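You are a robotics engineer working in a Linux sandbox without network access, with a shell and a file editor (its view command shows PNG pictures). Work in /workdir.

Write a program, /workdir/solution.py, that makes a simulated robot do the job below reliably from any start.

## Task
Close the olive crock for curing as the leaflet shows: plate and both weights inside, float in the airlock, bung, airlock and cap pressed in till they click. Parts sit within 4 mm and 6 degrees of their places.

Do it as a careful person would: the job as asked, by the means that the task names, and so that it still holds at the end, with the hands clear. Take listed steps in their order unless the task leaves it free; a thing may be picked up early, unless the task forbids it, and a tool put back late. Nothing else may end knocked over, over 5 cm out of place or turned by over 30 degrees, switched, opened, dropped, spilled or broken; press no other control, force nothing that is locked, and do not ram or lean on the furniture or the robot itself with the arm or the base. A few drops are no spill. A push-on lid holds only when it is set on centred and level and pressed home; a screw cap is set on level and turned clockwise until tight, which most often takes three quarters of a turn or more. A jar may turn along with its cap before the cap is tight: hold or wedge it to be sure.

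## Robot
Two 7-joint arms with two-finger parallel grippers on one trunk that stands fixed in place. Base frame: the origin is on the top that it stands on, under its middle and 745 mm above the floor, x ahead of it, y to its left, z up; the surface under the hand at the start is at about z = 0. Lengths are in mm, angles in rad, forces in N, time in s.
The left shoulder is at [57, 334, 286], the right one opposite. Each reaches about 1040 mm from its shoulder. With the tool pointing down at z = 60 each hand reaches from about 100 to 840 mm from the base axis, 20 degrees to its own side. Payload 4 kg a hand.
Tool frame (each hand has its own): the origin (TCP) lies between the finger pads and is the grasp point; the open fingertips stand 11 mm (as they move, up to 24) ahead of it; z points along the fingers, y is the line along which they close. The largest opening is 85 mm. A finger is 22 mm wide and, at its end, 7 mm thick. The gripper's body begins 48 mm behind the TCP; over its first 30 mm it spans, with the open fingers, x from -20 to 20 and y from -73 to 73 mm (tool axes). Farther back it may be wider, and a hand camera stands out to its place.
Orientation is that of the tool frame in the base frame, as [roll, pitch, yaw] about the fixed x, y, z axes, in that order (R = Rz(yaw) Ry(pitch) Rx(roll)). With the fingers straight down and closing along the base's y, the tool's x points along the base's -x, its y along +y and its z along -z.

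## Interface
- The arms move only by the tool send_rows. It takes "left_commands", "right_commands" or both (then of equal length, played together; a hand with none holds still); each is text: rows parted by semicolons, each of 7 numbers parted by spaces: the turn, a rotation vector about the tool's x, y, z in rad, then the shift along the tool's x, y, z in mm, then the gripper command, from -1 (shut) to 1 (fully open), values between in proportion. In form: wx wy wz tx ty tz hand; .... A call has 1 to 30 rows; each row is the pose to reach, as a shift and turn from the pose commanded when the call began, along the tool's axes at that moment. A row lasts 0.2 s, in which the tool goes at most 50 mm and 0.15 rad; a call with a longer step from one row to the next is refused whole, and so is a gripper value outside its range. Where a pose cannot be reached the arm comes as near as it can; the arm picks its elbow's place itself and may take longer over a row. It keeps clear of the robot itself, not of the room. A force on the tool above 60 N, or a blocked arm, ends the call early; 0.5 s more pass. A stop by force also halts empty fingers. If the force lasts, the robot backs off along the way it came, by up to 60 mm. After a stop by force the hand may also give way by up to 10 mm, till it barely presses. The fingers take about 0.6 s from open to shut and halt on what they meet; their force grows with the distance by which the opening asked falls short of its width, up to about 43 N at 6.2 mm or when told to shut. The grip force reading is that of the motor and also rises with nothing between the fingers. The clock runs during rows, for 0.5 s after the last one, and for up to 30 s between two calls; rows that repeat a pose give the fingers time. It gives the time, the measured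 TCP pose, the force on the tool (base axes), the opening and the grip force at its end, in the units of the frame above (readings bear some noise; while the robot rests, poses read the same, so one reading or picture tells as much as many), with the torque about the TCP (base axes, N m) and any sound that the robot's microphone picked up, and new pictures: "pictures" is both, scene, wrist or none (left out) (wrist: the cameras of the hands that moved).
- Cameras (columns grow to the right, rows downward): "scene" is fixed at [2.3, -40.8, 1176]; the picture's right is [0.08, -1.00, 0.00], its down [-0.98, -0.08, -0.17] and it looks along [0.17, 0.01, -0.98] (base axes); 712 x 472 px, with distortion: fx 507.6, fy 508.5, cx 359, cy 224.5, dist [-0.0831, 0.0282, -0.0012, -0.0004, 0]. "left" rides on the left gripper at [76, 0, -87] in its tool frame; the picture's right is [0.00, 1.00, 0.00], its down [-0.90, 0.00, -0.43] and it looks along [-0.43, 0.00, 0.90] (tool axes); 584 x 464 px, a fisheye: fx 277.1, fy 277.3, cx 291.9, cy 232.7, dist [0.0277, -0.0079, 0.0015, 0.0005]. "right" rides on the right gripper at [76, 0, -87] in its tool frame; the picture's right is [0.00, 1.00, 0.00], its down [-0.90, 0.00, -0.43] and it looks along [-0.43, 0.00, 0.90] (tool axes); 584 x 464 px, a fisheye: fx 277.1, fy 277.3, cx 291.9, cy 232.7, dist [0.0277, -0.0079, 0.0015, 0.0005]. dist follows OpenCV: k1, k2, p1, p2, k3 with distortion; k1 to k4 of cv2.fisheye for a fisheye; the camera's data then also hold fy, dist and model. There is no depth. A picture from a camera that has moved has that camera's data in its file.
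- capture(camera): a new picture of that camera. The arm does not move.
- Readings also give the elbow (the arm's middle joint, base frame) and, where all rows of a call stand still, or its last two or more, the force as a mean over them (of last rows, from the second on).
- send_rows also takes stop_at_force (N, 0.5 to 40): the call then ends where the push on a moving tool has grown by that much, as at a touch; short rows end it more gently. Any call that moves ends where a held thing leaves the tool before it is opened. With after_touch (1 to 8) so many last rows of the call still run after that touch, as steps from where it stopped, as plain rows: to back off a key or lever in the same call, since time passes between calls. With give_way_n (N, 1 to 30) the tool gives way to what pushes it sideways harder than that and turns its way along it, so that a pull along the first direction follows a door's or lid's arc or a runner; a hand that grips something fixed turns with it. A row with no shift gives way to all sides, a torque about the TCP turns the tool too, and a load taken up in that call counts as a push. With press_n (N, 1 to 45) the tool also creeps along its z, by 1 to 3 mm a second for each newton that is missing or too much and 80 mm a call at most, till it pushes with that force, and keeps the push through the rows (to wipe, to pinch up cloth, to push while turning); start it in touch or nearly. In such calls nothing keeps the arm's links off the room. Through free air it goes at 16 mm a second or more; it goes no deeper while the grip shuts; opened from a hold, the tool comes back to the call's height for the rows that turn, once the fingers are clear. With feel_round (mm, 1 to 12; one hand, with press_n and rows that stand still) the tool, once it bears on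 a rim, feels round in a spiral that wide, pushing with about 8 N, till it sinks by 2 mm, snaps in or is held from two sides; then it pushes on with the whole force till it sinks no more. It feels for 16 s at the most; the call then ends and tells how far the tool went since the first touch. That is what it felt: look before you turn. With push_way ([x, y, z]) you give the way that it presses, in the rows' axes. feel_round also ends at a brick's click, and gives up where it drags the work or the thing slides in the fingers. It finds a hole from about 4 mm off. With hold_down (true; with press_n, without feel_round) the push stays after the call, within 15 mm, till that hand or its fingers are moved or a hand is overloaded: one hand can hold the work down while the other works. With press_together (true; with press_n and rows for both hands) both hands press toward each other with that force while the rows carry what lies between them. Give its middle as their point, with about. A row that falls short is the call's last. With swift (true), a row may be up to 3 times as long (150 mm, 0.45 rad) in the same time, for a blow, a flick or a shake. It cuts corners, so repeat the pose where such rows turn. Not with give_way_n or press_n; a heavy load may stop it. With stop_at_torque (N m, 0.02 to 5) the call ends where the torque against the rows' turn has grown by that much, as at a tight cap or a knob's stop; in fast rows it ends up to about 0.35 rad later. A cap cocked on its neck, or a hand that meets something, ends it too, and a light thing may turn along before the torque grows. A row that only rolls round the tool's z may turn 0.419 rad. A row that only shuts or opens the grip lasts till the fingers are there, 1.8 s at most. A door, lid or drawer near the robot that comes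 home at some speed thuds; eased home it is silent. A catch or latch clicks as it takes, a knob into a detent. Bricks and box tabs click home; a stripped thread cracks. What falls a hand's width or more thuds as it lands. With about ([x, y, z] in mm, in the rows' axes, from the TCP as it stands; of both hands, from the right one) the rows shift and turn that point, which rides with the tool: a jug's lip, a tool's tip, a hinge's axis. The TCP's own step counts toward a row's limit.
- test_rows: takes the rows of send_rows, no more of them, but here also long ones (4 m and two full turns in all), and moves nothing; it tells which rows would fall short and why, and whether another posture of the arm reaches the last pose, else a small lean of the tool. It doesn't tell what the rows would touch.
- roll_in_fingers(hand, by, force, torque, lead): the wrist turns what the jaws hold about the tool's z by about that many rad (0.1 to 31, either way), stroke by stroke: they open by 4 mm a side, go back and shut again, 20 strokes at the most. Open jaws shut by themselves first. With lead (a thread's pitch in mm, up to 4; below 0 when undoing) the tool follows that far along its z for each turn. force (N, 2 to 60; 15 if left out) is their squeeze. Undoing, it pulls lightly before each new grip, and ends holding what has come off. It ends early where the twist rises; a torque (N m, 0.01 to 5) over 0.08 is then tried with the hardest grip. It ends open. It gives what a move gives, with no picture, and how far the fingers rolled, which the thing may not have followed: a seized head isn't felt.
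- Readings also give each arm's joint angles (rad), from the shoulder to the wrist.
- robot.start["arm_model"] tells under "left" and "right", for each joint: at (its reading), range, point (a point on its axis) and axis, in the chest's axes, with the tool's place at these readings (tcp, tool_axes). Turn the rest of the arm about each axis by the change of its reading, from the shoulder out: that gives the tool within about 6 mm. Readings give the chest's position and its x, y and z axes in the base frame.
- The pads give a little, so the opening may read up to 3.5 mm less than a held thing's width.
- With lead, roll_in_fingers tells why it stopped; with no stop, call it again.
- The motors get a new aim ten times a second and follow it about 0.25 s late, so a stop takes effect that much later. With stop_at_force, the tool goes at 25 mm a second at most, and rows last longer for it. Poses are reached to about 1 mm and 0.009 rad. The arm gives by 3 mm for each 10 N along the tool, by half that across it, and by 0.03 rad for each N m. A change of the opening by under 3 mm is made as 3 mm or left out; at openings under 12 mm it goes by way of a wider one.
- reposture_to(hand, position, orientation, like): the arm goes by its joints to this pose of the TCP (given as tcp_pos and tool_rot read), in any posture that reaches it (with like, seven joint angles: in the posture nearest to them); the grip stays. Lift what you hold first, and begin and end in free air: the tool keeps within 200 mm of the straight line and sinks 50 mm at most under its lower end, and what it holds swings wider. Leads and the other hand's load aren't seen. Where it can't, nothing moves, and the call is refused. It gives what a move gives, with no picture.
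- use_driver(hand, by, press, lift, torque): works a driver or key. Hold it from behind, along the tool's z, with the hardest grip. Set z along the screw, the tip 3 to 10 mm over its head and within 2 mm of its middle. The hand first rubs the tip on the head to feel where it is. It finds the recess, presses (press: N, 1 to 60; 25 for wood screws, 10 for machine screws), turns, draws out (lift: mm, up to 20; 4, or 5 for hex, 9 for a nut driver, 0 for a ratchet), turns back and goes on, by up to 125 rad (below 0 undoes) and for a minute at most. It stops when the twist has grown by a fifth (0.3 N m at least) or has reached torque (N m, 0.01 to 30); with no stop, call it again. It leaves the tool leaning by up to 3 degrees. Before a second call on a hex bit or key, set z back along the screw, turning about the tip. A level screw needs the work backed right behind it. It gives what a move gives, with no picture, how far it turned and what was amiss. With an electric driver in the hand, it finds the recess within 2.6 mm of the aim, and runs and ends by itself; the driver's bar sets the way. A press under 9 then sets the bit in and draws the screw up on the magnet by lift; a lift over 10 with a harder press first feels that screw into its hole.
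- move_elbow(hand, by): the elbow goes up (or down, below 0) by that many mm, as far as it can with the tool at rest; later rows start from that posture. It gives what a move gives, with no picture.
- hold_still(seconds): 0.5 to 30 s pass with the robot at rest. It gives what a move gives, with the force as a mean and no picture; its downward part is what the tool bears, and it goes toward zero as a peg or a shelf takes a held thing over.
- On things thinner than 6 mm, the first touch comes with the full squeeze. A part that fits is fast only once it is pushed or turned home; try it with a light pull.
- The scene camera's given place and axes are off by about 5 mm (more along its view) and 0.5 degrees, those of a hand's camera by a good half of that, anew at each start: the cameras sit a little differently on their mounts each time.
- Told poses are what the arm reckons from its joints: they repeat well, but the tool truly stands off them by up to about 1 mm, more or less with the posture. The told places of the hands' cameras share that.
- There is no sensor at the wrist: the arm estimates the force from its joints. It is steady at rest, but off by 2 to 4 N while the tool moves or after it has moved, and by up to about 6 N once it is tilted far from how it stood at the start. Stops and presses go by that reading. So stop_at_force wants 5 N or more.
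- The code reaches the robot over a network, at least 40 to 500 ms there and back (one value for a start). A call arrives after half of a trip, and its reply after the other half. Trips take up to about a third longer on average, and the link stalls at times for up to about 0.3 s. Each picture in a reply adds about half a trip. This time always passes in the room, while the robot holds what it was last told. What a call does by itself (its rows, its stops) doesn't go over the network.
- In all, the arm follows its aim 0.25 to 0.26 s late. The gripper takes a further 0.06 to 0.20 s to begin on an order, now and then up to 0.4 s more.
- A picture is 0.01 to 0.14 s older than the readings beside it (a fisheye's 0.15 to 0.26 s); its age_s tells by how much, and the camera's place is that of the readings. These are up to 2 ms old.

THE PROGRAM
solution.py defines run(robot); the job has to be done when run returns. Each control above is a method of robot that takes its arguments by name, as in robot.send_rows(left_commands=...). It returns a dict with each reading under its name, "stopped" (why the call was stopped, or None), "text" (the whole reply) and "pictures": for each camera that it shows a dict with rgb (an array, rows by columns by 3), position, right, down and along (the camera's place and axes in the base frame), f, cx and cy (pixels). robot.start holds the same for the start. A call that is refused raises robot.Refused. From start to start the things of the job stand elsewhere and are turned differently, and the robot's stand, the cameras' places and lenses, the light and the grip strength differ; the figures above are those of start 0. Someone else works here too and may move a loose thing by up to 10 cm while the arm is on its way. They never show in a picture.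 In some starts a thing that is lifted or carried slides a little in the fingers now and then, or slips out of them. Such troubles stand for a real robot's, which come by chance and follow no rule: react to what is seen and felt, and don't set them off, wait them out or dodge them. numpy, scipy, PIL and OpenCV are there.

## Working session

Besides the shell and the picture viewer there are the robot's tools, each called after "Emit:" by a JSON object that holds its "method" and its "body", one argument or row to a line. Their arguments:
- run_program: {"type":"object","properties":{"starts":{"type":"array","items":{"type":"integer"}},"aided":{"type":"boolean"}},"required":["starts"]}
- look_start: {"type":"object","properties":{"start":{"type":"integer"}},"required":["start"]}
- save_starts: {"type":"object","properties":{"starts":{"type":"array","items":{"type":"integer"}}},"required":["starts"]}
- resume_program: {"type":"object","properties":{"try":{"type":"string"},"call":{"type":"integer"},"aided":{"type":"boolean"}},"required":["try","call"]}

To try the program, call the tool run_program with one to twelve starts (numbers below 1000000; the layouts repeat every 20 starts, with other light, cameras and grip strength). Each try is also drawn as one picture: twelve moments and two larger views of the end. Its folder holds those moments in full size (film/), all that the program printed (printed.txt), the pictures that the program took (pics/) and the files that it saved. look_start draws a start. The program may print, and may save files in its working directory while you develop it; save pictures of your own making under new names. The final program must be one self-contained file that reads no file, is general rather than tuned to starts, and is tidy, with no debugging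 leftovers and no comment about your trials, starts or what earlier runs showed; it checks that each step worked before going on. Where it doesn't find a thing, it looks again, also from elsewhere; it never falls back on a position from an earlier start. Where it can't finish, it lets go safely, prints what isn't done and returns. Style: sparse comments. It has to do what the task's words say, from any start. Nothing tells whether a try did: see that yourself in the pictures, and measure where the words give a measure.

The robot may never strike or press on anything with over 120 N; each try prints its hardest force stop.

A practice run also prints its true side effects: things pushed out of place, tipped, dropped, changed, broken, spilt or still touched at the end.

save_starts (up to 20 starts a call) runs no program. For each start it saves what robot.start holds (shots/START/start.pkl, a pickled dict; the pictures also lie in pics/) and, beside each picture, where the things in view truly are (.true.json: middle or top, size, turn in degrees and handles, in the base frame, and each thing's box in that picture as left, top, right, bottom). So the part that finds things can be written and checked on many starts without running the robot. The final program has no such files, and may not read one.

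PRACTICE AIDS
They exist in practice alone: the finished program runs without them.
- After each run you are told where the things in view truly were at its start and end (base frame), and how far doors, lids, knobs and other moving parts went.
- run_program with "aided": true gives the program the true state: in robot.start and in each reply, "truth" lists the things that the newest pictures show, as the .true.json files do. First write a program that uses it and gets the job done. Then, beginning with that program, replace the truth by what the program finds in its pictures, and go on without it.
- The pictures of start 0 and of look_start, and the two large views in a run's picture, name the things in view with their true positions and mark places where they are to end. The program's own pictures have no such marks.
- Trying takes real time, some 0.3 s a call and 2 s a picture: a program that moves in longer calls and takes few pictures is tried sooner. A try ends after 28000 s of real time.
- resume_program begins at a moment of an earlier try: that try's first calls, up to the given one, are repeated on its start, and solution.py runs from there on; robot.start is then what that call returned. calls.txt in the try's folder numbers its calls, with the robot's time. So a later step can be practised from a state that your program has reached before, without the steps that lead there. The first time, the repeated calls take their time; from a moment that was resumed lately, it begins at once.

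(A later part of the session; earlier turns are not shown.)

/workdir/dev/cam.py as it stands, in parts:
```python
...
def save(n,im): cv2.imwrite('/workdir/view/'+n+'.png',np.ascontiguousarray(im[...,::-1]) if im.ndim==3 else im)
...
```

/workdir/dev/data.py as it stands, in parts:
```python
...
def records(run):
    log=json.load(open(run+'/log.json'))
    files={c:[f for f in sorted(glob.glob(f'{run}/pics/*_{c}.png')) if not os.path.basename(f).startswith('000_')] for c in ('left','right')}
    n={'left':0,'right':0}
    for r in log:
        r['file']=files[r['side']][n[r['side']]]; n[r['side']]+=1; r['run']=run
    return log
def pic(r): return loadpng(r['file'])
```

View /workdir/view/t.png

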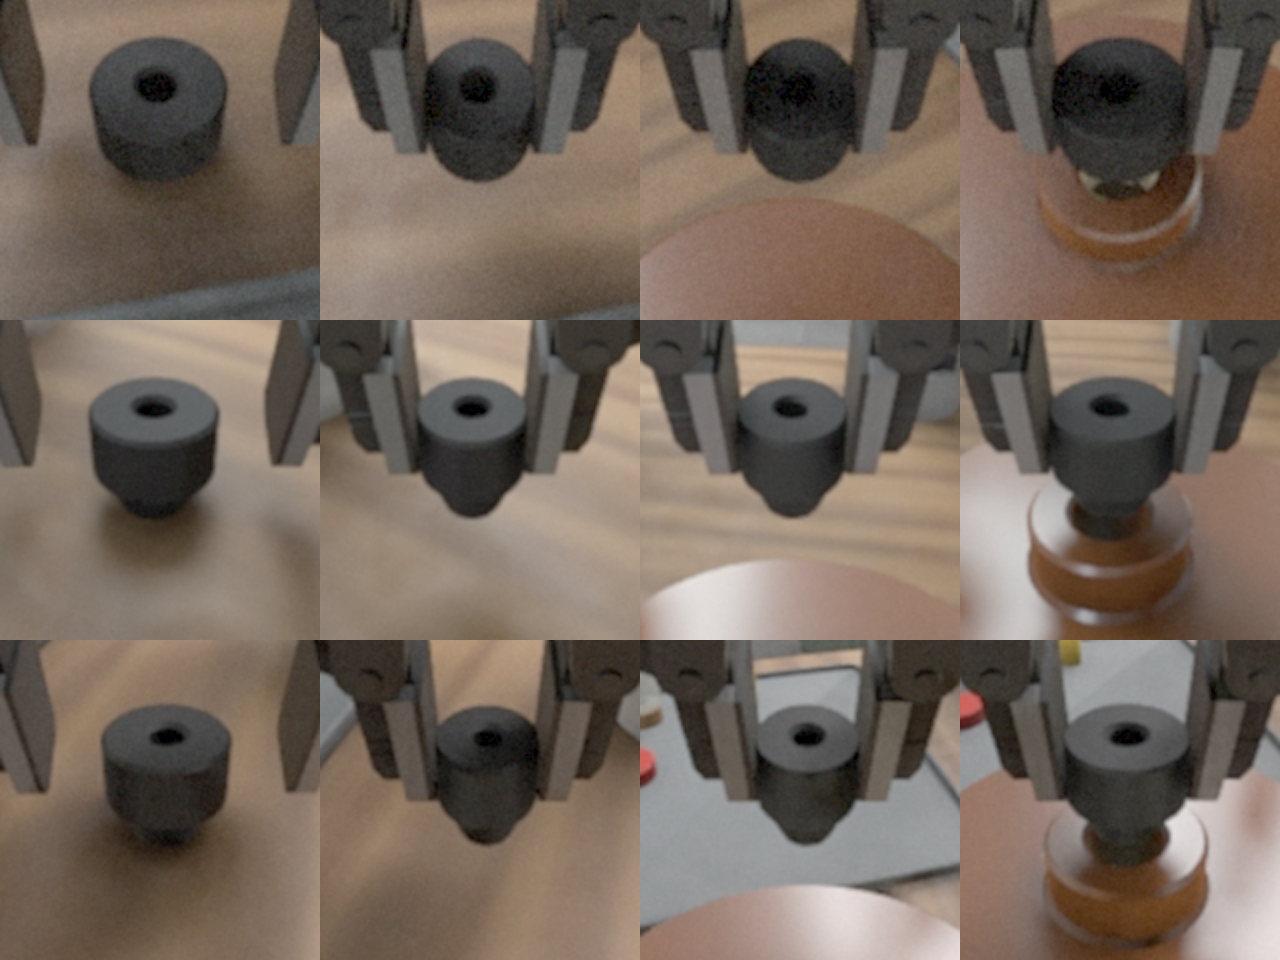

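```bash
cd /workdir; ls; ls src dev runs; cat src/a_head.py src/parts0.py src/c_arm.py
```

```text
dev
pics
runs
shots
solution.py
src
start0
view
dev:
base.py
cam.py
d1.py
d2.py
data.py
e1.py
e2.py
e3.py
e4.py
e5.py
fitdev.py
helpers.py
montage.py

runs:
002_start1
003_start0
004_start0
005_start0
006_start0
007_start0
008_start11
009_start0
009_start2
010_start1
010_start10
010_start13
010_start3
010_start4
010_start5
010_start6
010_start7
010_start8
010_start9

src:
a_head.py
c_arm.py
job0.py
parts0.py
truth0.py
"""Closes the olive crock in the leaflet's order: plate, two weights, lid, bung, airlock, float, cap."""
from dataclasses import dataclass

import cv2
import numpy as np
from scipy.optimize import least_squares
from scipy.spatial.transform import Rotation

UP = np.array([0.0, 0.0, 1.0])
FLAT = np.array([1.0, 1.0, 0.0])
FINGERS_DOWN = np.diag([-1.0, 1.0, -1.0])


class Trouble(Exception):
    """A step went wrong in a way that another attempt may mend."""


def unit(v):
    return v / (np.linalg.norm(v, axis=-1, keepdims=True) + 1e-12)


def wrap(angle):
    return (angle + np.pi) % (2 * np.pi) - np.pi


def turn(vector):
    return cv2.Rodrigues(np.asarray(vector, float))[0]


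def turn_between(a, b):
    """Rotation vector, in the axes of a, that takes a to b."""
    return Rotation.from_matrix(a.T @ b).as_rotvec()


def heading(angle):
    return np.array([np.cos(angle), np.sin(angle), 0.0])


def tool_axes(yaw, lean=0.0):
    """Fingers down, camera toward -heading(yaw); a lean about the closing line raises the camera."""
    return turn(yaw * UP) @ FINGERS_DOWN @ turn([0, lean, 0])


class Pose:
    def __init__(self, p, R=np.eye(3)):
        self.p, self.R = np.array(p, float), np.array(R, float)

    def __matmul__(self, other):
        return Pose(self.place(other.p), self.R @ other.R)

    def __add__(self, shift):
        return Pose(self.p + shift, self.R)

    def place(self, points):
        return np.asarray(points) @ self.R.T + self.p

    def inverse(self):
        return Pose(-self.R.T @ self.p, self.R.T)

    def at_height(self, z):
        return Pose(self.p * FLAT + z * UP, self.R)

    def apart(self, other):
        return np.linalg.norm((self.p - other.p)[:2])

    @property
    def yaw(self):
        return np.arctan2(self.R[1, 1], self.R[0, 1]) - np.pi / 2

    @property
    def tilt(self):
        return np.arccos(np.clip(self.R[2, 2], -1, 1))


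def upright(p, yaw=0.0):
    return Pose(p, turn(yaw * UP))


@dataclass(frozen=True)
class Part:
    name: str
    radius: float
    height: float
    seat: float
    width: float = 0
    hold: float = 0
    floor: float = 0
    bar: bool = False


CROCK = Part('olive crock', 75, 115, 0)
PLATE = Part('pressing plate', 63.5, 38, 62, 6, 28, 16, True)
WEIGHT = Part('half-moon weight', 62, 34, 66, 12, 27, 18, True)
LID = Part('crock lid', 75, 33, 108, 44, 28, 20)
BUNG = Part('rubber bung', 15, 27, 130, 30, 20, 13)
BODY = Part('airlock body', 18, 62, 143, 36, 50, 38)
FLOAT = Part('airlock float', 11, 40, 160, 22, 33, 26)
CAP = Part('airlock cap', 22, 15, 197, 44, 9, 3.5)


def fingertip(gap):
    """How far the fingertips stand ahead of the TCP at this opening."""
    return 24 - 13 * (gap / 85) ** 2.6


class Arm:
    def __init__(self, robot, side):
        self.robot, self.side = robot, side
        self.reading = robot.start
        self.model = robot.start['arm_model'][side]
        self.chest = np.array(robot.start['chest position'], float)
        self.shoulder = np.array(self.model['point'][0]) * FLAT + self.chest
        self.opening = 85.0
        self.held = None

    def read(self, key):
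        return np.array(self.reading[f'{self.side}_{key}'], float)

    @property
    def pose(self):
        return Pose(self.read('tcp_pos'), Rotation.from_euler('xyz', self.read('tool_rot')).as_matrix())

    @property
    def gap(self):
        return float(self.read('finger_gap'))

    def bearing(self, point):
        return np.arctan2(point[1] - self.shoulder[1], point[0] - self.shoulder[0])

    def twist(self, pose):
        """The tool's yaw about the arm's plane; the last joint ends at 0 and at 2 pi."""
        return (pose.yaw - self.bearing(pose.p - 309 * pose.R[:, 2])) % (2 * np.pi)

    def forward(self, joints):
        frame, axes, points = Pose(self.chest), [], []
        for axis, point, angle in zip(self.model['axis'], self.model['point'], joints - self.model['at']):
            axes.append(frame.R @ axis)
            points.append(frame.place(point))
            R = turn(np.array(axis) * angle)
            frame = frame @ Pose(point - R @ point, R)
        return frame @ Pose(self.model['tcp'], np.array(self.model['tool_axes']).T), np.array(axes), np.array(points)

    def posture(self, pose):
        """Joint angles that reach the pose with the elbow up and room in every joint, or None."""
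        wrist = pose.p - 309 * pose.R[:, 2]
        if not 250 < np.linalg.norm(wrist - self.shoulder) < 722:
            return None
        sign = -self.model['axis'][0][2]
        joints = np.array([-sign * self.bearing(wrist), 0.4, 0, 1.7, 0, 1.0, sign * (np.pi - self.twist(pose))])
        free = [0, 1, 3, 4, 5, 6]
        for _ in range(30):
            tool, axes, points = self.forward(joints)
            error = np.r_[pose.p - tool.p, 200 * tool.R @ turn_between(tool.R, pose.R)]
            if np.linalg.norm(error) < 0.5:
                room = np.minimum(*((np.array(self.model['range']) - joints[:, None]) * [-1, 1]).T)
                return joints if np.all(room > [0.2, 0.2, 0.2, 0.03, 0.3, 0.1, 0.25]) else None
            jacobian = np.c_[np.cross(axes, tool.p - points), 200 * axes][free].T
            step = np.linalg.solve(jacobian.T @ jacobian + 20 * np.eye(6), jacobian.T @ error)
            joints[free] += step * min(1, 0.4 / np.abs(step).max())
        return None

    def rows(self, poses):
        base = self.pose.inverse()
        steps = [base @ pose for pose in poses]
        grip = np.clip(self.opening / 42.5 - 1, -1, 1)
        rows = [np.r_[turn_between(np.eye(3), step.R), step.p, grip] for step in steps]
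        return {f'{self.side}_commands': '; '.join(' '.join(f'{v:.4f}' for v in row) for row in rows)}

    def send(self, poses, **options):
        self.reading = self.robot.send_rows(**self.rows(poses), pictures='none', **options)
        return self.reading['stopped']

    def follow(self, poses):
        """Goes through the poses, which are expected to lie in free air."""
        for first in range(0, len(poses), 20):
            stopped = self.send(poses[first:first + 20])
            if stopped:
                raise Trouble(f'the {self.side} arm was stopped: {stopped}')

    def line(self, goal, step):
        start = self.pose
        spin = turn_between(start.R, goal.R)
        count = int(max(np.linalg.norm(goal.p - start.p) / step, np.linalg.norm(spin) / 0.12)) + 1
        return [Pose(start.p + (goal.p - start.p) * s, start.R @ turn(spin * s))
                for s in np.linspace(0, 1, count + 1)[1:]]

    def glide(self, goal, step=30):
        self.follow(self.line(goal, step))

    def settle(self, goal, within=0.35):
        for _ in range(4):
            self.follow(self.line(goal, 20) + [goal])
            if np.linalg.norm(self.pose.p - goal.p) < within:
                break

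    def swing(self, goal):
        """A straight move whose turn keeps off the end of the last joint."""
        start = self.pose
        yaw = self.twist(goal) - self.twist(start) + wrap(
            self.bearing(goal.p - 309 * goal.R[:, 2]) - self.bearing(start.p - 309 * start.R[:, 2]))
        rest = turn_between(turn(yaw * UP) @ start.R, goal.R)
        count = int(max(np.linalg.norm(goal.p - start.p) / 32, (abs(yaw) + np.linalg.norm(rest)) / 0.11)) + 1
        self.follow([Pose(start.p + (goal.p - start.p) * s, turn(yaw * s * UP) @ start.R @ turn(rest * s))
                     for s in np.linspace(0, 1, count + 1)[1:]])

    def rise(self, z):
        if self.pose.p[2] < z - 1:
            self.glide(self.pose.at_height(z))

    def travel(self, goal, height):
        """Takes the empty hand to the goal by way of that height, ending with the elbow up."""
        self.rise(height)
        over = goal.at_height(max(height, goal.p[2]))
        joints = self.posture(over)
        try:
            if joints is None:
                self.swing(over)
            else:
                self.reading = self.robot.reposture_to(
                    hand=self.side, position=over.p.tolist(), like=joints.tolist(),
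                    orientation=Rotation.from_matrix(over.R).as_euler('xyz').tolist())
        except self.robot.Refused:
            self.swing(over)
        self.glide(goal)
        if np.linalg.norm(self.pose.p - goal.p) > 5:
            raise Trouble(f'the {self.side} arm fell short')

    def lower(self, depth, force):
        """Goes straight down until something pushes back; tells whether it did."""
        return bool(self.send(self.line(self.pose + -depth * UP, 4.5), stop_at_force=force))

    def set_fingers(self, opening):
        self.opening = opening
        self.send([self.pose] * 2)
```

```bash
cd /workdir; cat src/truth0.py src/job0.py; cat dev/cam.py dev/fitdev.py dev/data.py
```

```text
import json
LOG = []


def note(arm, tag, extra=''):
    odd = [l for l in arm.reading['text'].split('\n') if not l.startswith(('clock', 'left_', 'right_', 'chest')) and 'joints allow' not in l]
    print(f"{arm.reading['clock']:6.1f} {tag} {arm.side} p={arm.pose.p.round(1).tolist()} F={arm.read('contact_force').tolist()} gap={arm.gap} elb={arm.read('elbow').round().tolist()}", extra, [o[:150] for o in odd] or '')


def look(arm, tag):
    reply = arm.robot.capture(camera=arm.side)
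    pose = arm.pose
    LOG.append(dict(tag=tag, side=arm.side, p=pose.p.tolist(), R=pose.R.tolist(), gap=arm.gap, truth=reply.get('truth'), clock=reply.get('clock')))
    json.dump(LOG, open('log.json', 'w'))
    return reply


def true_poses(reply, part):
    found = []
    for t in reply['truth']:
        if t['name'] == part.name:
            pose = upright(np.array(t['centre']) * FLAT + (sum(t['foot_top_z']) / 2 - part.height / 2) * UP, np.radians(t['yaw']))
            if part is WEIGHT:
                pose = pose + -1.5 * pose.R[:, 1]
            pose.raw = t
            found.append(pose)
    return found


def see(reply, part, guess):
    found = sorted(true_poses(reply, part), key=lambda q: np.linalg.norm(q.p - guess.p))
    return found[0] if found else None


def hand_spheres(gap):
    side = [(0, s * (gap / 2 + 8), 0, 14) for s in (-1, 1)] + [(0, s * (gap / 4 + 34), -45, 20) for s in (-1, 1)]
    back = [(0, 0, -85, 42), (0, 0, -140, 48), (0, 0, -210, 50), (0, 0, -290, 52), (76, 0, -95, 28), (55, 0, -170, 45)]
    return np.array(side + back, float)


class Job:
    def __init__(self, robot):
        self.robot = robot
        self.left, self.right = Arm(robot, 'left'), Arm(robot, 'right')
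        self.things = {}
        self.top = CROCK.height

    def station(self, arm):
        return Pose([300, 250 if arm is self.left else -330, 360], tool_axes(np.pi))

    def park(self, arm):
        arm.travel(Pose([290, arm.shoulder[1] * (0.95 if arm is self.left else 1.2), 360], tool_axes(np.pi)), self.top + 110)

    def survey(self, arm):
        arm.travel(self.station(arm), self.top + 110)
        reply = look(arm, 'survey')
        for part in (CROCK, PLATE, WEIGHT, LID, BUNG, BODY, FLOAT, CAP):
            found = [q for q in true_poses(reply, part) if part is CROCK or q.p[2] < 50]
            if found:
                self.things[part] = found

    def calibrate(self, arm):
        centre = self.things[CROCK][0].p
        for twist, height, shift in ((1.57, 190, 0), (1.57, 300, 50), (4.71, 300, 0), (4.71, 190, 40)):
            R = tool_axes(arm.bearing(centre) + twist)
            goal = Pose(centre + height * UP - (62 - shift) * R[:, 0], R)
            if abs(wrap(goal.yaw - arm.pose.yaw)) > 0.3:
                arm.travel(goal, 250)
            else:
                arm.glide(goal)
            look(arm, 'calib')

    def clearance(self, tool, gap, skip):
        spheres = hand_spheres(gap)
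        centres = tool.place(spheres[:, :3])
        posts = [(*arm.shoulder[:2], 62, 350) for arm in (self.left, self.right)] + [(20, 0, 58, 120)]
        posts += [(*q.p[:2], part.radius, q.p[2] + part.height) for part, poses in self.things.items()
                  for q in poses if q.apart(skip) > 3]
        x, y, radius, top = np.array(posts).T
        aside = np.hypot(centres[:, :1] - x, centres[:, 1:2] - y) - radius
        room = np.hypot(np.maximum(aside, 0), np.maximum(centres[:, 2:] - top, 0)) - spheres[:, 3:]
        return min(room.min(), (centres[2:, 2] - spheres[2:, 3]).min() - 5)

    def grasp(self, part, yaw, lean):
        R = tool_axes(yaw, lean)
        depth = (part.hold - part.floor - 11 * abs(np.sin(lean))) / np.cos(lean)
        return Pose(part.hold * UP + (depth - fingertip(part.width)) * R[:, 2], R)

    def plan(self, arm, part, where, goals):
        options = []
        for yaw in (0, np.pi) if part.bar else np.radians(np.arange(0, 360, 15)):
            for lean in np.radians(np.arange(-44, 45, 4)):
                grasp = self.grasp(part, yaw, lean)
                tool = where @ grasp
                wrist = np.linalg.norm(tool.p - 309 * tool.R[:, 2] - arm.shoulder)
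                if wrist < 252:
                    continue
                room = self.clearance(tool, part.width + 24, where)
                camera = tool.place([76, 0, -87])
                cost = abs(lean) * 10 + 0.3 * max(0, 20 - room) + 0.02 * max(0, camera[0] - 440)
                cost += 0.3 * abs(abs(arm.twist(tool) - np.pi) - 1.4)
                options.append((cost, grasp, room, lean))
        for cost, grasp, room, lean in sorted(options, key=lambda o: o[0]):
            tool = where @ grasp
            if room > 0 and all(arm.posture(tool + rise * UP) is not None for rise in (0, 100)):
                if not part.bar or any(arm.posture(goal @ grasp) is not None for goal in goals):
                    print(f'   plan {part.name}: lean {np.degrees(lean):.0f} twist {arm.twist(tool):.2f} room {room:.0f}')
                    return grasp
        raise Trouble('no grasp')

    def fetch(self, arm, part, goals):
        where = max(self.things[part], key=lambda q: q.p[0])
        for _ in range(4):
            grasp = self.plan(arm, part, where, goals)
            tool = where @ grasp
            arm.opening = part.width + 24
            arm.travel(tool + 100 * UP, max(self.top + 90, 215))
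            seen = see(look(arm, 'above ' + part.name), part, where)
            self.things[part] = [q for q in self.things[part] if q is not where] + [seen]
            if seen.raw['tilt'] > 8:
                raise RuntimeError(f'tilted {seen.raw}')
            if seen.apart(where) > 4:
                print('   MOVED (above)', part.name, where.p, seen.p, seen.raw)
                where = seen
                continue
            where = seen
            tool = where @ grasp
            arm.settle(tool + 35 * UP, 0.8)
            if arm.lower(33, 10):
                note(arm, 'BUMP')
            arm.settle(tool, 0.6)
            seen = see(look(arm, 'at ' + part.name), part, where)
            if seen is None or seen.apart(where) > 2:
                print('   MOVED (at)', part.name, where.p, seen and seen.raw)
                arm.rise(arm.pose.p[2] + 60)
                continue
            arm.set_fingers(0)
            note(arm, 'grip ' + part.name)
            arm.held = arm.pose.inverse() @ where
            self.things[part] = [q for q in self.things[part] if q is not where]
            arm.glide(arm.pose + 30 * UP, 10)
            self.check(arm, part, look(arm, 'lifted ' + part.name), 'lifted')
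            return
        raise Trouble('no pick')

    def check(self, arm, part, reply, tag):
        guess = arm.pose @ arm.held
        seen = see(reply, part, guess)
        local = arm.pose.R.T @ (seen.p - guess.p)
        print('   SLID' if np.abs(local).max() > 1.9 or seen.raw['tilt'] > 2 else '   held', tag, part.name, local.round(1), 'tilt', seen.raw['tilt'], 'gap', arm.gap)
        if np.abs(local).max() > 25:
            raise Trouble('gone')
        arm.held = arm.pose.inverse() @ Pose(seen.p, guess.R)

    def sight(self, arm, part, goal, top):
        tool = (goal @ arm.held.inverse()) + (top + 30 - goal.p[2]) * UP
        camera = tool.place([76, 0, -87])
        angle = np.radians(-8 if part in (PLATE, LID) else 5)
        ray = tool.R @ [-np.sin(angle), 0, np.cos(angle)]
        hit = camera + ray * (top - camera[2]) / ray[2]
        return tool + (goal.p - hit) * FLAT

    def put(self, arm, part, base, offset=Pose([0, 0, 0])):
        goal_of = lambda q: upright(q.p * FLAT + part.seat * UP, q.yaw) @ offset
        where = self.seats[base]
        if part is PLATE:
            where = upright(where.p, arm.bearing(where.p) + np.pi / 2)
        goal = goal_of(where)
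        self.fetch(arm, part, [goal, goal @ upright([0, 0, 0], np.pi)] if part is PLATE else [goal])
        if part is not WEIGHT:
            options = [upright(goal.p, goal.yaw + a) for a in ((0, np.pi) if part is PLATE else np.radians(np.arange(0, 360, 15)))]
            options = [g for g in options if all(arm.posture(t) is not None for t in (g @ arm.held.inverse(), self.sight(arm, part, g, self.top)))]
            goal = min(options, key=lambda g: abs(arm.twist(g @ arm.held.inverse()) - arm.twist(arm.pose)))
        sight = self.sight(arm, part, goal, self.top)
        arm.rise(sight.p[2])
        arm.swing(sight)
        arm.settle(sight, 2)
        note(arm, 'sight')
        reply = look(arm, 'sight ' + part.name)
        self.check(arm, part, reply, 'sight')
        seen = see(reply, base, where)
        if seen.apart(where) > 3:
            print('   MOVED base', base.name, where.p, seen.p)
        goal = goal_of(seen) if part is WEIGHT else upright(seen.p * FLAT + part.seat * UP, goal.yaw)
        tool = goal @ arm.held.inverse()
        arm.glide(tool.at_height(sight.p[2]), 20)
        arm.settle(tool + (self.top + 5 - goal.p[2]) * UP)
        self.check(arm, part, look(arm, 'over ' + part.name), 'over')
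        if part is FLOAT:
            hit = arm.lower(arm.pose.p[2] - (self.top + 1.5 + fingertip(22)), 6)
        else:
            hit = arm.lower(arm.pose.p[2] - tool.p[2] + 8, 7)
        foot = (arm.pose @ arm.held).p[2]
        note(arm, 'down ' + part.name, f'foot-seat {foot - part.seat:.1f}')
        if foot - part.seat > 4 and part is not FLOAT:
            print('   HIGH', see(look(arm, 'high ' + part.name), part, goal).raw)
            self.search(arm, part)
        arm.set_fingers(part.width + (12 if part is WEIGHT else 20))
        arm.held = None
        self.top = max(self.top, part.seat + part.height)
        if part in (BUNG, BODY, CAP):
            self.press(arm, part, goal)
        arm.glide(arm.pose + 20 * UP, 10)
        arm.rise(self.top + 75)
        R = tool_axes(arm.pose.yaw)
        arm.glide(Pose(seen.p * FLAT + (self.top + 75) * UP - 62 * R[:, 0], R))
        reply = look(arm, 'placed ' + part.name)
        self.seats[part] = see(reply, part, goal)
        print('   placed', part.name, self.seats[part].raw['foot_top_z'], 'off', (self.seats[part].p - goal.p).round(1), 'yaw', round(np.degrees(wrap(self.seats[part].yaw - goal.yaw))), 'tilt', self.seats[part].raw['tilt'])

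    def search(self, arm, part):
        arm.send([arm.pose] * 5, press_n=10, feel_round=4)
        note(arm, 'feel')

    def press(self, arm, part, goal):
        gap = {BUNG: 6, BODY: 24, CAP: 14}[part]
        arm.glide(arm.pose + 30 * UP, 15)
        over = Pose(goal.p * FLAT + (self.top + 8 + fingertip(gap)) * UP, tool_axes(arm.pose.yaw))
        arm.opening = gap
        arm.settle(over, 0.6)
        arm.lower(14, 6)
        note(arm, 'touch', f'tips {arm.pose.p[2] - fingertip(gap) - self.top:.1f}')
        for force in (15, 25, 35, 45):
            arm.send([arm.pose] * 8, press_n=force)
            note(arm, f' push {force}')
            if 'snap' in arm.reading['text']:
                break
        else:
            for _ in range(4):
                arm.glide(arm.pose + -2.5 * UP, 1.3)
                note(arm, ' push more')
                if 'snap' in arm.reading['text'] or arm.read('contact_force')[2] > 53:
                    break
        arm.glide(arm.pose + 45 * UP, 10)
        note(arm, 'off')

    def run(self):
        left, right = self.left, self.right
        self.survey(right)
        self.park(right)
        self.survey(left)
        self.calibrate(left)
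        self.seats = {CROCK: self.things[CROCK][0]}
        self.put(left, PLATE, CROCK)
        for angle in (0, np.pi):
            self.put(left, WEIGHT, PLATE, upright([0, 0, 0], angle) @ Pose([0, 32.7, 0]))
        self.park(left)
        self.survey(right)
        self.calibrate(right)
        self.put(right, LID, CROCK)
        self.put(right, BUNG, LID)
        self.put(right, BODY, BUNG)
        self.put(right, FLOAT, BODY)
        self.put(right, CAP, BODY)
        self.park(right)


def run(robot):
    import sys
    sys.stdout = open('out.txt', 'w', buffering=1)
    job = Job(robot)
    try:
        job.run()
    except Trouble as trouble:
        print('TROUBLE', trouble)
        for arm in (job.left, job.right):
            note(arm, 'end')
            if arm.held is not None:
                look(arm, 'trouble')
                robot.hold_still(seconds=3)
                print(look(arm, 'trouble')['truth'])
import numpy as np, cv2, pickle
def project(pic, P):
    d = np.asarray(P, float) - pic['position']
    x, y, z = d @ pic['right'], d @ pic['down'], d @ pic['along']
    k = pic['dist']
    if pic['model'] == 'fisheye':
        r = np.hypot(x, y) + 1e-9; t = np.arctan2(r, z); t2 = t * t
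        s = t * (1 + t2 * (k[0] + t2 * (k[1] + t2 * (k[2] + t2 * k[3])))) / r
        u, v = x * s, y * s
    else:
        x, y = x / z, y / z; r2 = x * x + y * y
        g = 1 + r2 * (k[0] + r2 * (k[1] + r2 * k[4]))
        u = x * g + 2 * k[2] * x * y + k[3] * (r2 + 2 * x * x)
        v = y * g + k[2] * (r2 + 2 * y * y) + 2 * k[3] * x * y
    return np.stack([u * pic['f'] + pic['cx'], v * pic['fy'] + pic['cy']], -1)
def ray(pic, uv):
    uv=np.asarray(uv,float)
    x=(uv[...,0]-pic['cx'])/pic['f']; y=(uv[...,1]-pic['cy'])/pic['fy']
    r=np.hypot(x,y)+1e-12; t=r.copy(); k=pic['dist']
    for _ in range(8):
        t2=t*t; t=r/(1 + t2 * (k[0] + t2 * (k[1] + t2 * (k[2] + t2 * k[3]))))
    s=np.sin(t)/r
    return (x*s)[...,None]*pic['right']+(y*s)[...,None]*pic['down']+np.cos(t)[...,None]*pic['along']
def plane(pic, o, a, b, w, h, res):
    u=(np.arange(int(w/res))-(w/res-1)/2)*res; v=(np.arange(int(h/res))-(h/res-1)/2)*res
    P=np.asarray(o,float)+u[None,:,None]*np.asarray(a,float)+v[:,None,None]*np.asarray(b,float)
    m=project(pic,P).astype(np.float32)
    return cv2.remap(pic['rgb'],m[...,0],m[...,1],cv2.INTER_CUBIC)
def top(pic,c,w,res): return plane(pic,c,[0,-1,0],[-1,0,0],w,w,res)
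def load(p): return pickle.load(open(p,'rb'))[0]
def save(n,im): cv2.imwrite('/workdir/view/'+n+'.png',np.ascontiguousarray(im[...,::-1]) if im.ndim==3 else im)
def ticks(im,res,step=10):
    im=im.copy()
    for k in range(-200,201,step):
        x=int(round((im.shape[1]-1)/2+k/res)); y=int(round((im.shape[0]-1)/2+k/res))
        l=16 if k==0 else 7
        cv2.line(im,(x,0),(x,l),(0,255,255)); cv2.line(im,(0,y),(l,y),(0,255,255))
    return im
import sys,json; sys.path.insert(0,'/workdir/dev')
from cam import *
from scipy.spatial.transform import Rotation as Rot
from scipy.optimize import least_squares
from scipy.ndimage import map_coordinates
def loadpng(f):
    d=json.load(open(f.replace('.png','.json')))
    d={k:(np.array(v) if isinstance(v,list) else v) for k,v in d.items()}
    d['rgb']=cv2.imread(f)[...,::-1].copy(); return d
def corrected(pic,e):
    M=np.stack([pic['right'],pic['down'],pic['along']],1)
    M2=M@Rot.from_rotvec(np.array(e[3:6])/100).as_matrix()
    return dict(pic,position=pic['position']+M@e[:3],right=M2[:,0],down=M2[:,1],along=M2[:,2])
def circle(c,r,n=90,a0=0,a1=2*np.pi):
    a=np.linspace(a0,a1,n,endpoint=False); u=np.stack([np.cos(a),np.sin(a),0*a],1)
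    return np.array(c)+r*u, np.stack([-u[:,1],u[:,0],0*a],1), u
def line(a,b,out,n=30):
    a=np.array(a,float);b=np.array(b,float);t=np.linspace(.05,.95,n)[:,None]
    return a+t*(b-a), np.tile((b-a)/np.linalg.norm(b-a),(n,1)), np.tile(out,(n,1)).astype(float)
def search(pic,img,P,T,O,reach,signed=True):
    uv=project(pic,P); t=project(pic,P+.5*T)-uv; t/=np.linalg.norm(t,axis=1)[:,None]
    n=t[:,::-1]*[1,-1]; n*=np.sign(((project(pic,P+.5*O)-uv)*n).sum(1))[:,None]
    s=np.arange(-reach-1,reach+1.01,.5)
    q=uv[:,None,None]+s[None,:,None,None]*n[:,None,None]+np.array([-1.5,0,1.5])[None,None,:,None]*t[:,None,None]
    img=img.reshape(*img.shape[:2],-1)
    v=np.stack([map_coordinates(img[...,k],[q[...,1],q[...,0]],order=1,mode='nearest').mean(2) for k in range(img.shape[2])],-1)
    g=v[:,:-2]-v[:,2:]; s=s[1:-1]
    g=g[...,0] if signed else np.linalg.norm(g,axis=2)
    i=np.clip((g*np.exp(-.5*(s/reach)**2)).argmax(1),1,len(s)-2); k=np.arange(len(P))
    a,b,c=g[k,i-1],g[k,i],g[k,i+1]; ok=(b>=a)&(b>=c)&(b>1)
    off=s[i]+.5*np.clip(.5*(a-c)/np.minimum(a-2*b+c,-1e-6),-1,1)
    return uv+off[:,None]*n,n,b*ok
def lab(pic): 
    return cv2.GaussianBlur(cv2.cvtColor(pic['rgb'].astype(np.float32)/255,cv2.COLOR_RGB2Lab),(0,0),.7)*2.55
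def solve(p0,items,reaches=(8,5,3,2,2),prior={}):
    keys=list(p0); x=np.array([p0[k] for k in keys],float); x0=x.copy()
    sig=np.array([prior.get(k,100) for k in keys])
    def cam(pic,p): return corrected(pic,[p.get(f'e{i}',0) for i in range(6)])
    for reach in reaches:
        p=dict(zip(keys,x))
        obs=[search(cam(pic,p),img,*f(p),reach,img.ndim==2) for pic,img,f in items]
        def res(x,split=False):
            p=dict(zip(keys,x)); r=[(((project(cam(pic,p),f(p)[0])-u)*n).sum(1))[w>0] for (pic,img,f),(u,n,w) in zip(items,obs)]
            return r if split else np.concatenate(r+[(x-x0)/sig])
        x=least_squares(res,x,loss='cauchy',f_scale=max(.3,reach/6)).x
    p=dict(zip(keys,x)); print({k:round(float(v),2) for k,v in p.items()}); print([ (len(r),round(float(np.median(r)),2),round(float(np.median(abs(r))),2)) for r in res(x,True) if len(r)])
    return p,obs
def draw(pic,P,scale=2,im=None,col=(255,0,255)):
    if im is None: im=cv2.resize(pic['rgb'],None,fx=scale,fy=scale,interpolation=cv2.INTER_CUBIC)
    for u in project(pic,P):
        x,y=np.round((u+.5)*scale-.5).astype(int)
        if 0<=x<im.shape[1] and 0<=y<im.shape[0]: im[y,x]=col
    return im
import sys,json,glob,os
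sys.path.insert(0,'/workdir/dev')
from cam import *
from fitdev import loadpng
def records(run):
    log=json.load(open(run+'/log.json'))
    files={c:[f for f in sorted(glob.glob(f'{run}/pics/*_{c}.png')) if not os.path.basename(f).startswith('000_')] for c in ('left','right')}
    n={'left':0,'right':0}
    for r in log:
        r['file']=files[r['side']][n[r['side']]]; n[r['side']]+=1; r['run']=run
    return log
def pic(r): return loadpng(r['file'])
```

```bash
cd /workdir; cat dev/montage.py; cat > /tmp/m1.py <<'E'
import sys; sys.path.insert(0,'/workdir/dev')
from data import *
log=records('runs/010_start6')
for i,r in enumerate(log): print(i,r['tag'],r['side'],r['file'][-14:],np.round(r['p']).tolist(),r['gap'])
ims=[pic(r)['rgb'] for r in log if r['tag']=='survey']
log2=records('runs/010_start9')
ims+=[pic(r)['rgb'] for r in log2 if r['tag']=='survey']
save('m',np.vstack([np.hstack(ims[:3]),np.hstack(ims[3:6])]))
E
python3 /tmp/m1.py
```

```text
import pickle, numpy as np, cv2, json
for part in range(0,20,4):
    ims=[]
    for s in range(part,part+4):
        d=pickle.load(open(f'shots/{s}/start.pkl','rb'))
        im=d['pictures']['scene']['rgb'][:,:,::-1].copy()
        cv2.putText(im,str(s),(10,30),0,1,(0,255,255),2)
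        ims.append(im)
    cv2.imwrite(f'view/m{part}.png',np.vstack([np.hstack(ims[:2]),np.hstack(ims[2:])]))
for s in range(20):
    th={}
    for c in ['scene','left','right']:
        for t in json.load(open(f'shots/{s}/pics/000_{c}.true.json'))['things']:
            th[(t['name'],tuple(t['centre']))]=t
    d=pickle.load(open(f'shots/{s}/start.pkl','rb'))
    print('---',s,d['left_tcp_pos'],d['right_tcp_pos'],d['pictures']['scene']['position'], d['chest position'])
    print('; '.join(f"{t['name'].replace('olive ','').replace('airlock ','')} {[int(x) for x in t['centre']]} {int(t['yaw'])}" + (f" tilt{t['tilt']}" if t['tilt'] else '') for t in th.values()))
sizes={}
for s in range(20):
    for t in json.load(open(f'shots/{s}/pics/000_scene.true.json'))['things']:
        sizes.setdefault(t['name'],set()).add((tuple(t['size']),tuple(t['foot_top_z'])))
for k,v in sizes.items(): print(k,v)
0 survey right /004_right.png [301.0, -330.0, 360.0] 85.0
1 survey left s/010_left.png [300.0, 250.0, 361.0] 85.0
2 calib left s/014_left.png [454.0, -33.0, 190.0] 85.0
3 calib left s/016_left.png [414.0, -65.0, 301.0] 85.0
4 calib left s/020_left.png [359.0, -113.0, 300.0] 85.0
5 calib left s/022_left.png [389.0, -87.0, 190.0] 85.0
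6 above pressing plate left s/027_left.png [316.0, 400.0, 145.0] 29.7
7 at pressing plate left s/033_left.png [316.0, 400.0, 45.0] 29.7
8 lifted pressing plate left s/036_left.png [315.0, 400.0, 75.0] 5.9
9 sight pressing plate left s/041_left.png [480.0, -9.0, 184.0] 5.9
10 over pressing plate left s/047_left.png [407.0, -73.0, 160.0] 5.9
11 placed pressing plate left s/055_left.png [453.0, -33.0, 190.0] 25.9
12 above half-moon weight left s/060_left.png [392.0, 260.0, 147.0] 36.0
13 at half-moon weight left s/066_left.png [392.0, 260.0, 46.0] 36.0
14 lifted half-moon weight left s/069_left.png [393.0, 260.0, 77.0] 11.9
15 sight half-moon weight left s/076_left.png [381.0, -140.0, 187.0] 11.9
16 over half-moon weight left s/083_left.png [429.0, -99.0, 166.0] 11.9
17 placed half-moon weight left s/090_left.png [359.0, -115.0, 189.0] 24.5
18 above half-moon weight left s/095_left.png [282.0, 253.0, 147.0] 36.4
19 at half-moon weight left s/099_left.png [282.0, 253.0, 48.0] 36.4
20 lifted half-moon weight left s/103_left.png [282.0, 253.0, 78.0] 11.9
21 sight half-moon weight left s/109_left.png [342.0, -87.0, 188.0] 11.9
22 over half-moon weight left s/114_left.png [386.0, -51.0, 166.0] 11.9
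23 placed half-moon weight left s/121_left.png [361.0, -115.0, 189.0] 24.5
24 survey right /128_right.png [300.0, -330.0, 360.0] 85.0
25 calib right /132_right.png [369.0, -23.0, 190.0] 85.0
26 calib right /134_right.png [399.0, -64.0, 300.0] 85.0
27 calib right /138_right.png [443.0, -124.0, 300.0] 85.0
28 calib right /140_right.png [418.0, -90.0, 190.0] 85.0
29 above crock lid right /145_right.png [344.0, -304.0, 147.0] 67.9
30 at crock lid right /152_right.png [345.0, -303.0, 47.0] 67.9
31 lifted crock lid right /156_right.png [346.0, -303.0, 77.0] 42.3
32 sight crock lid right /160_right.png [330.0, -10.0, 187.0] 42.3
33 over crock lid right /167_right.png [406.0, -73.0, 168.0] 42.3
34 placed crock lid right /173_right.png [359.0, -33.0, 216.0] 64.0
35 above rubber bung right /178_right.png [127.0, -190.0, 138.0] 53.9
36 at rubber bung right /182_right.png [128.0, -190.0, 38.0] 53.9
37 lifted rubber bung right /185_right.png [128.0, -190.0, 68.0] 25.5
38 sight rubber bung right /190_right.png [362.0, -77.0, 210.0] 25.5
39 over rubber bung right /196_right.png [412.0, -72.0, 184.0] 30.1
40 high rubber bung right /198_right.png [412.0, -72.0, 176.0] 30.1
41 placed rubber bung right /210_right.png [344.0, -79.0, 232.0] 6.3
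42 above airlock body right /215_right.png [440.0, -458.0, 167.0] 59.8
43 at airlock body right /219_right.png [440.0, -458.0, 68.0] 59.8
44 lifted airlock body right /222_right.png [440.0, -458.0, 98.0] 34.6
45 sight airlock body right /227_right.png [368.0, -26.0, 249.0] 34.6
46 over airlock body right /231_right.png [405.0, -75.0, 218.0] 34.6
47 placed airlock body right /243_right.png [367.0, -24.0, 280.0] 23.4
48 above airlock float right /247_right.png [344.0, -453.0, 154.0] 45.5
49 at airlock float right /251_right.png [343.0, -453.0, 55.0] 45.5
50 lifted airlock float right /254_right.png [344.0, -454.0, 85.0] 20.6
51 sight airlock float right /259_right.png [356.0, -36.0, 284.0] 20.6
52 over airlock float right /264_right.png [404.0, -74.0, 260.0] 20.6
53 placed airlock float right /270_right.png [355.0, -35.0, 279.0] 41.6
54 above airlock cap right /275_right.png [455.0, -369.0, 130.0] 68.9
55 at airlock cap right /281_right.png [455.0, -370.0, 30.0] 68.9
56 lifted airlock cap right /284_right.png [456.0, -370.0, 61.0] 43.0
57 sight airlock cap right /288_right.png [381.0, -14.0, 261.0] 43.0
58 over airlock cap right /295_right.png [404.0, -74.0, 236.0] 43.0
59 placed airlock cap right /308_right.png [381.0, -16.0, 287.0] 13.6
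```

View /workdir/view/m.png

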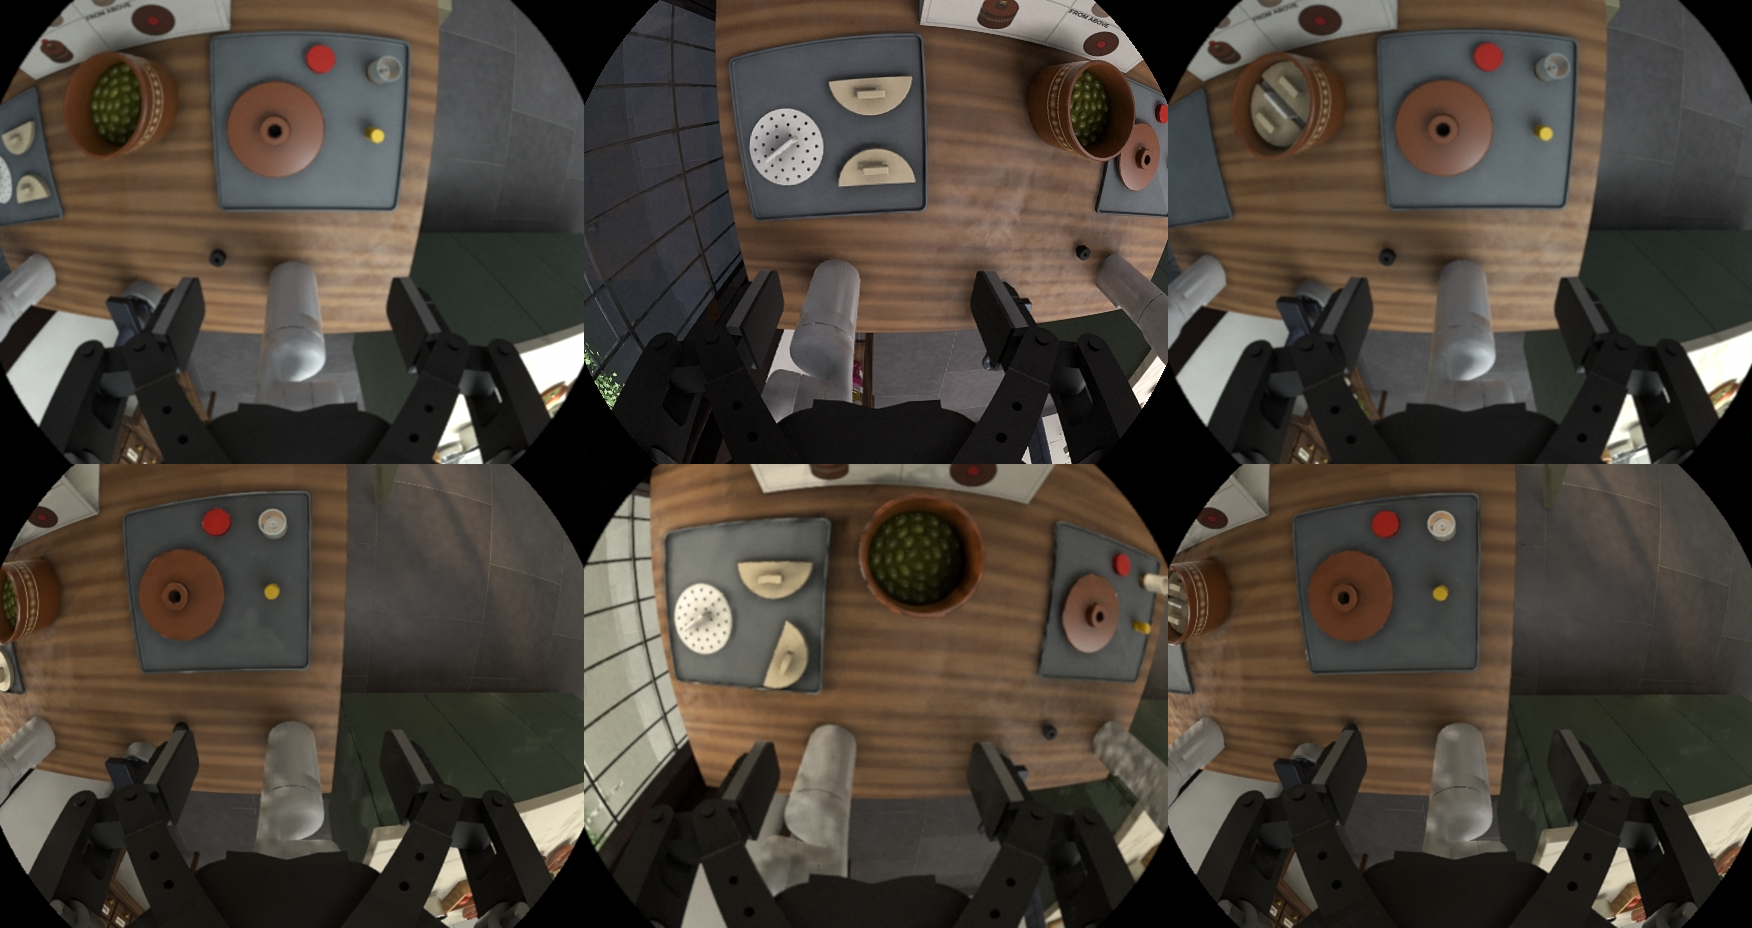

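```bash
cd /workdir; cat > dev/seq.py <<'E'
import sys; sys.path.insert(0,'/workdir/dev')
from data import *
def sheet(name,items,cols=4,crop=(0,464,0,584),gamma=1,scale=1):
    ims=[]
    for r in items:
        im=pic(r)['rgb'][crop[0]:crop[1],crop[2]:crop[3]]
        im=(255*(im/255)**gamma).astype(np.uint8)
        if scale!=1: im=cv2.resize(im,None,fx=scale,fy=scale,interpolation=cv2.INTER_CUBIC)
        im=im.copy(); cv2.putText(im,r['run'].split('start')[1]+' '+r['tag'],(5,14),0,.45,(0,255,255),1); ims.append(im)
    while len(ims)%cols: ims.append(ims[0]*0)
    save(name,np.vstack([np.hstack(ims[i:i+cols]) for i in range(0,len(ims),cols)]))
E
cat > /tmp/m1.py <<'E'
import sys; sys.path.insert(0,'/workdir/dev')
from seq import *
log=records('runs/010_start6')
sheet('m',[log[i] for i in (6,7,9,10,11,12,13,15,16,21,22,23)],4,(0,464,72,512))
sheet('m2',[log[i] for i in (29,30,32,33,35,36,38,39,42,43,45,46)],4,(0,464,72,512),.8)
E
python3 /tmp/m1.py
```

```text
(no output)
```

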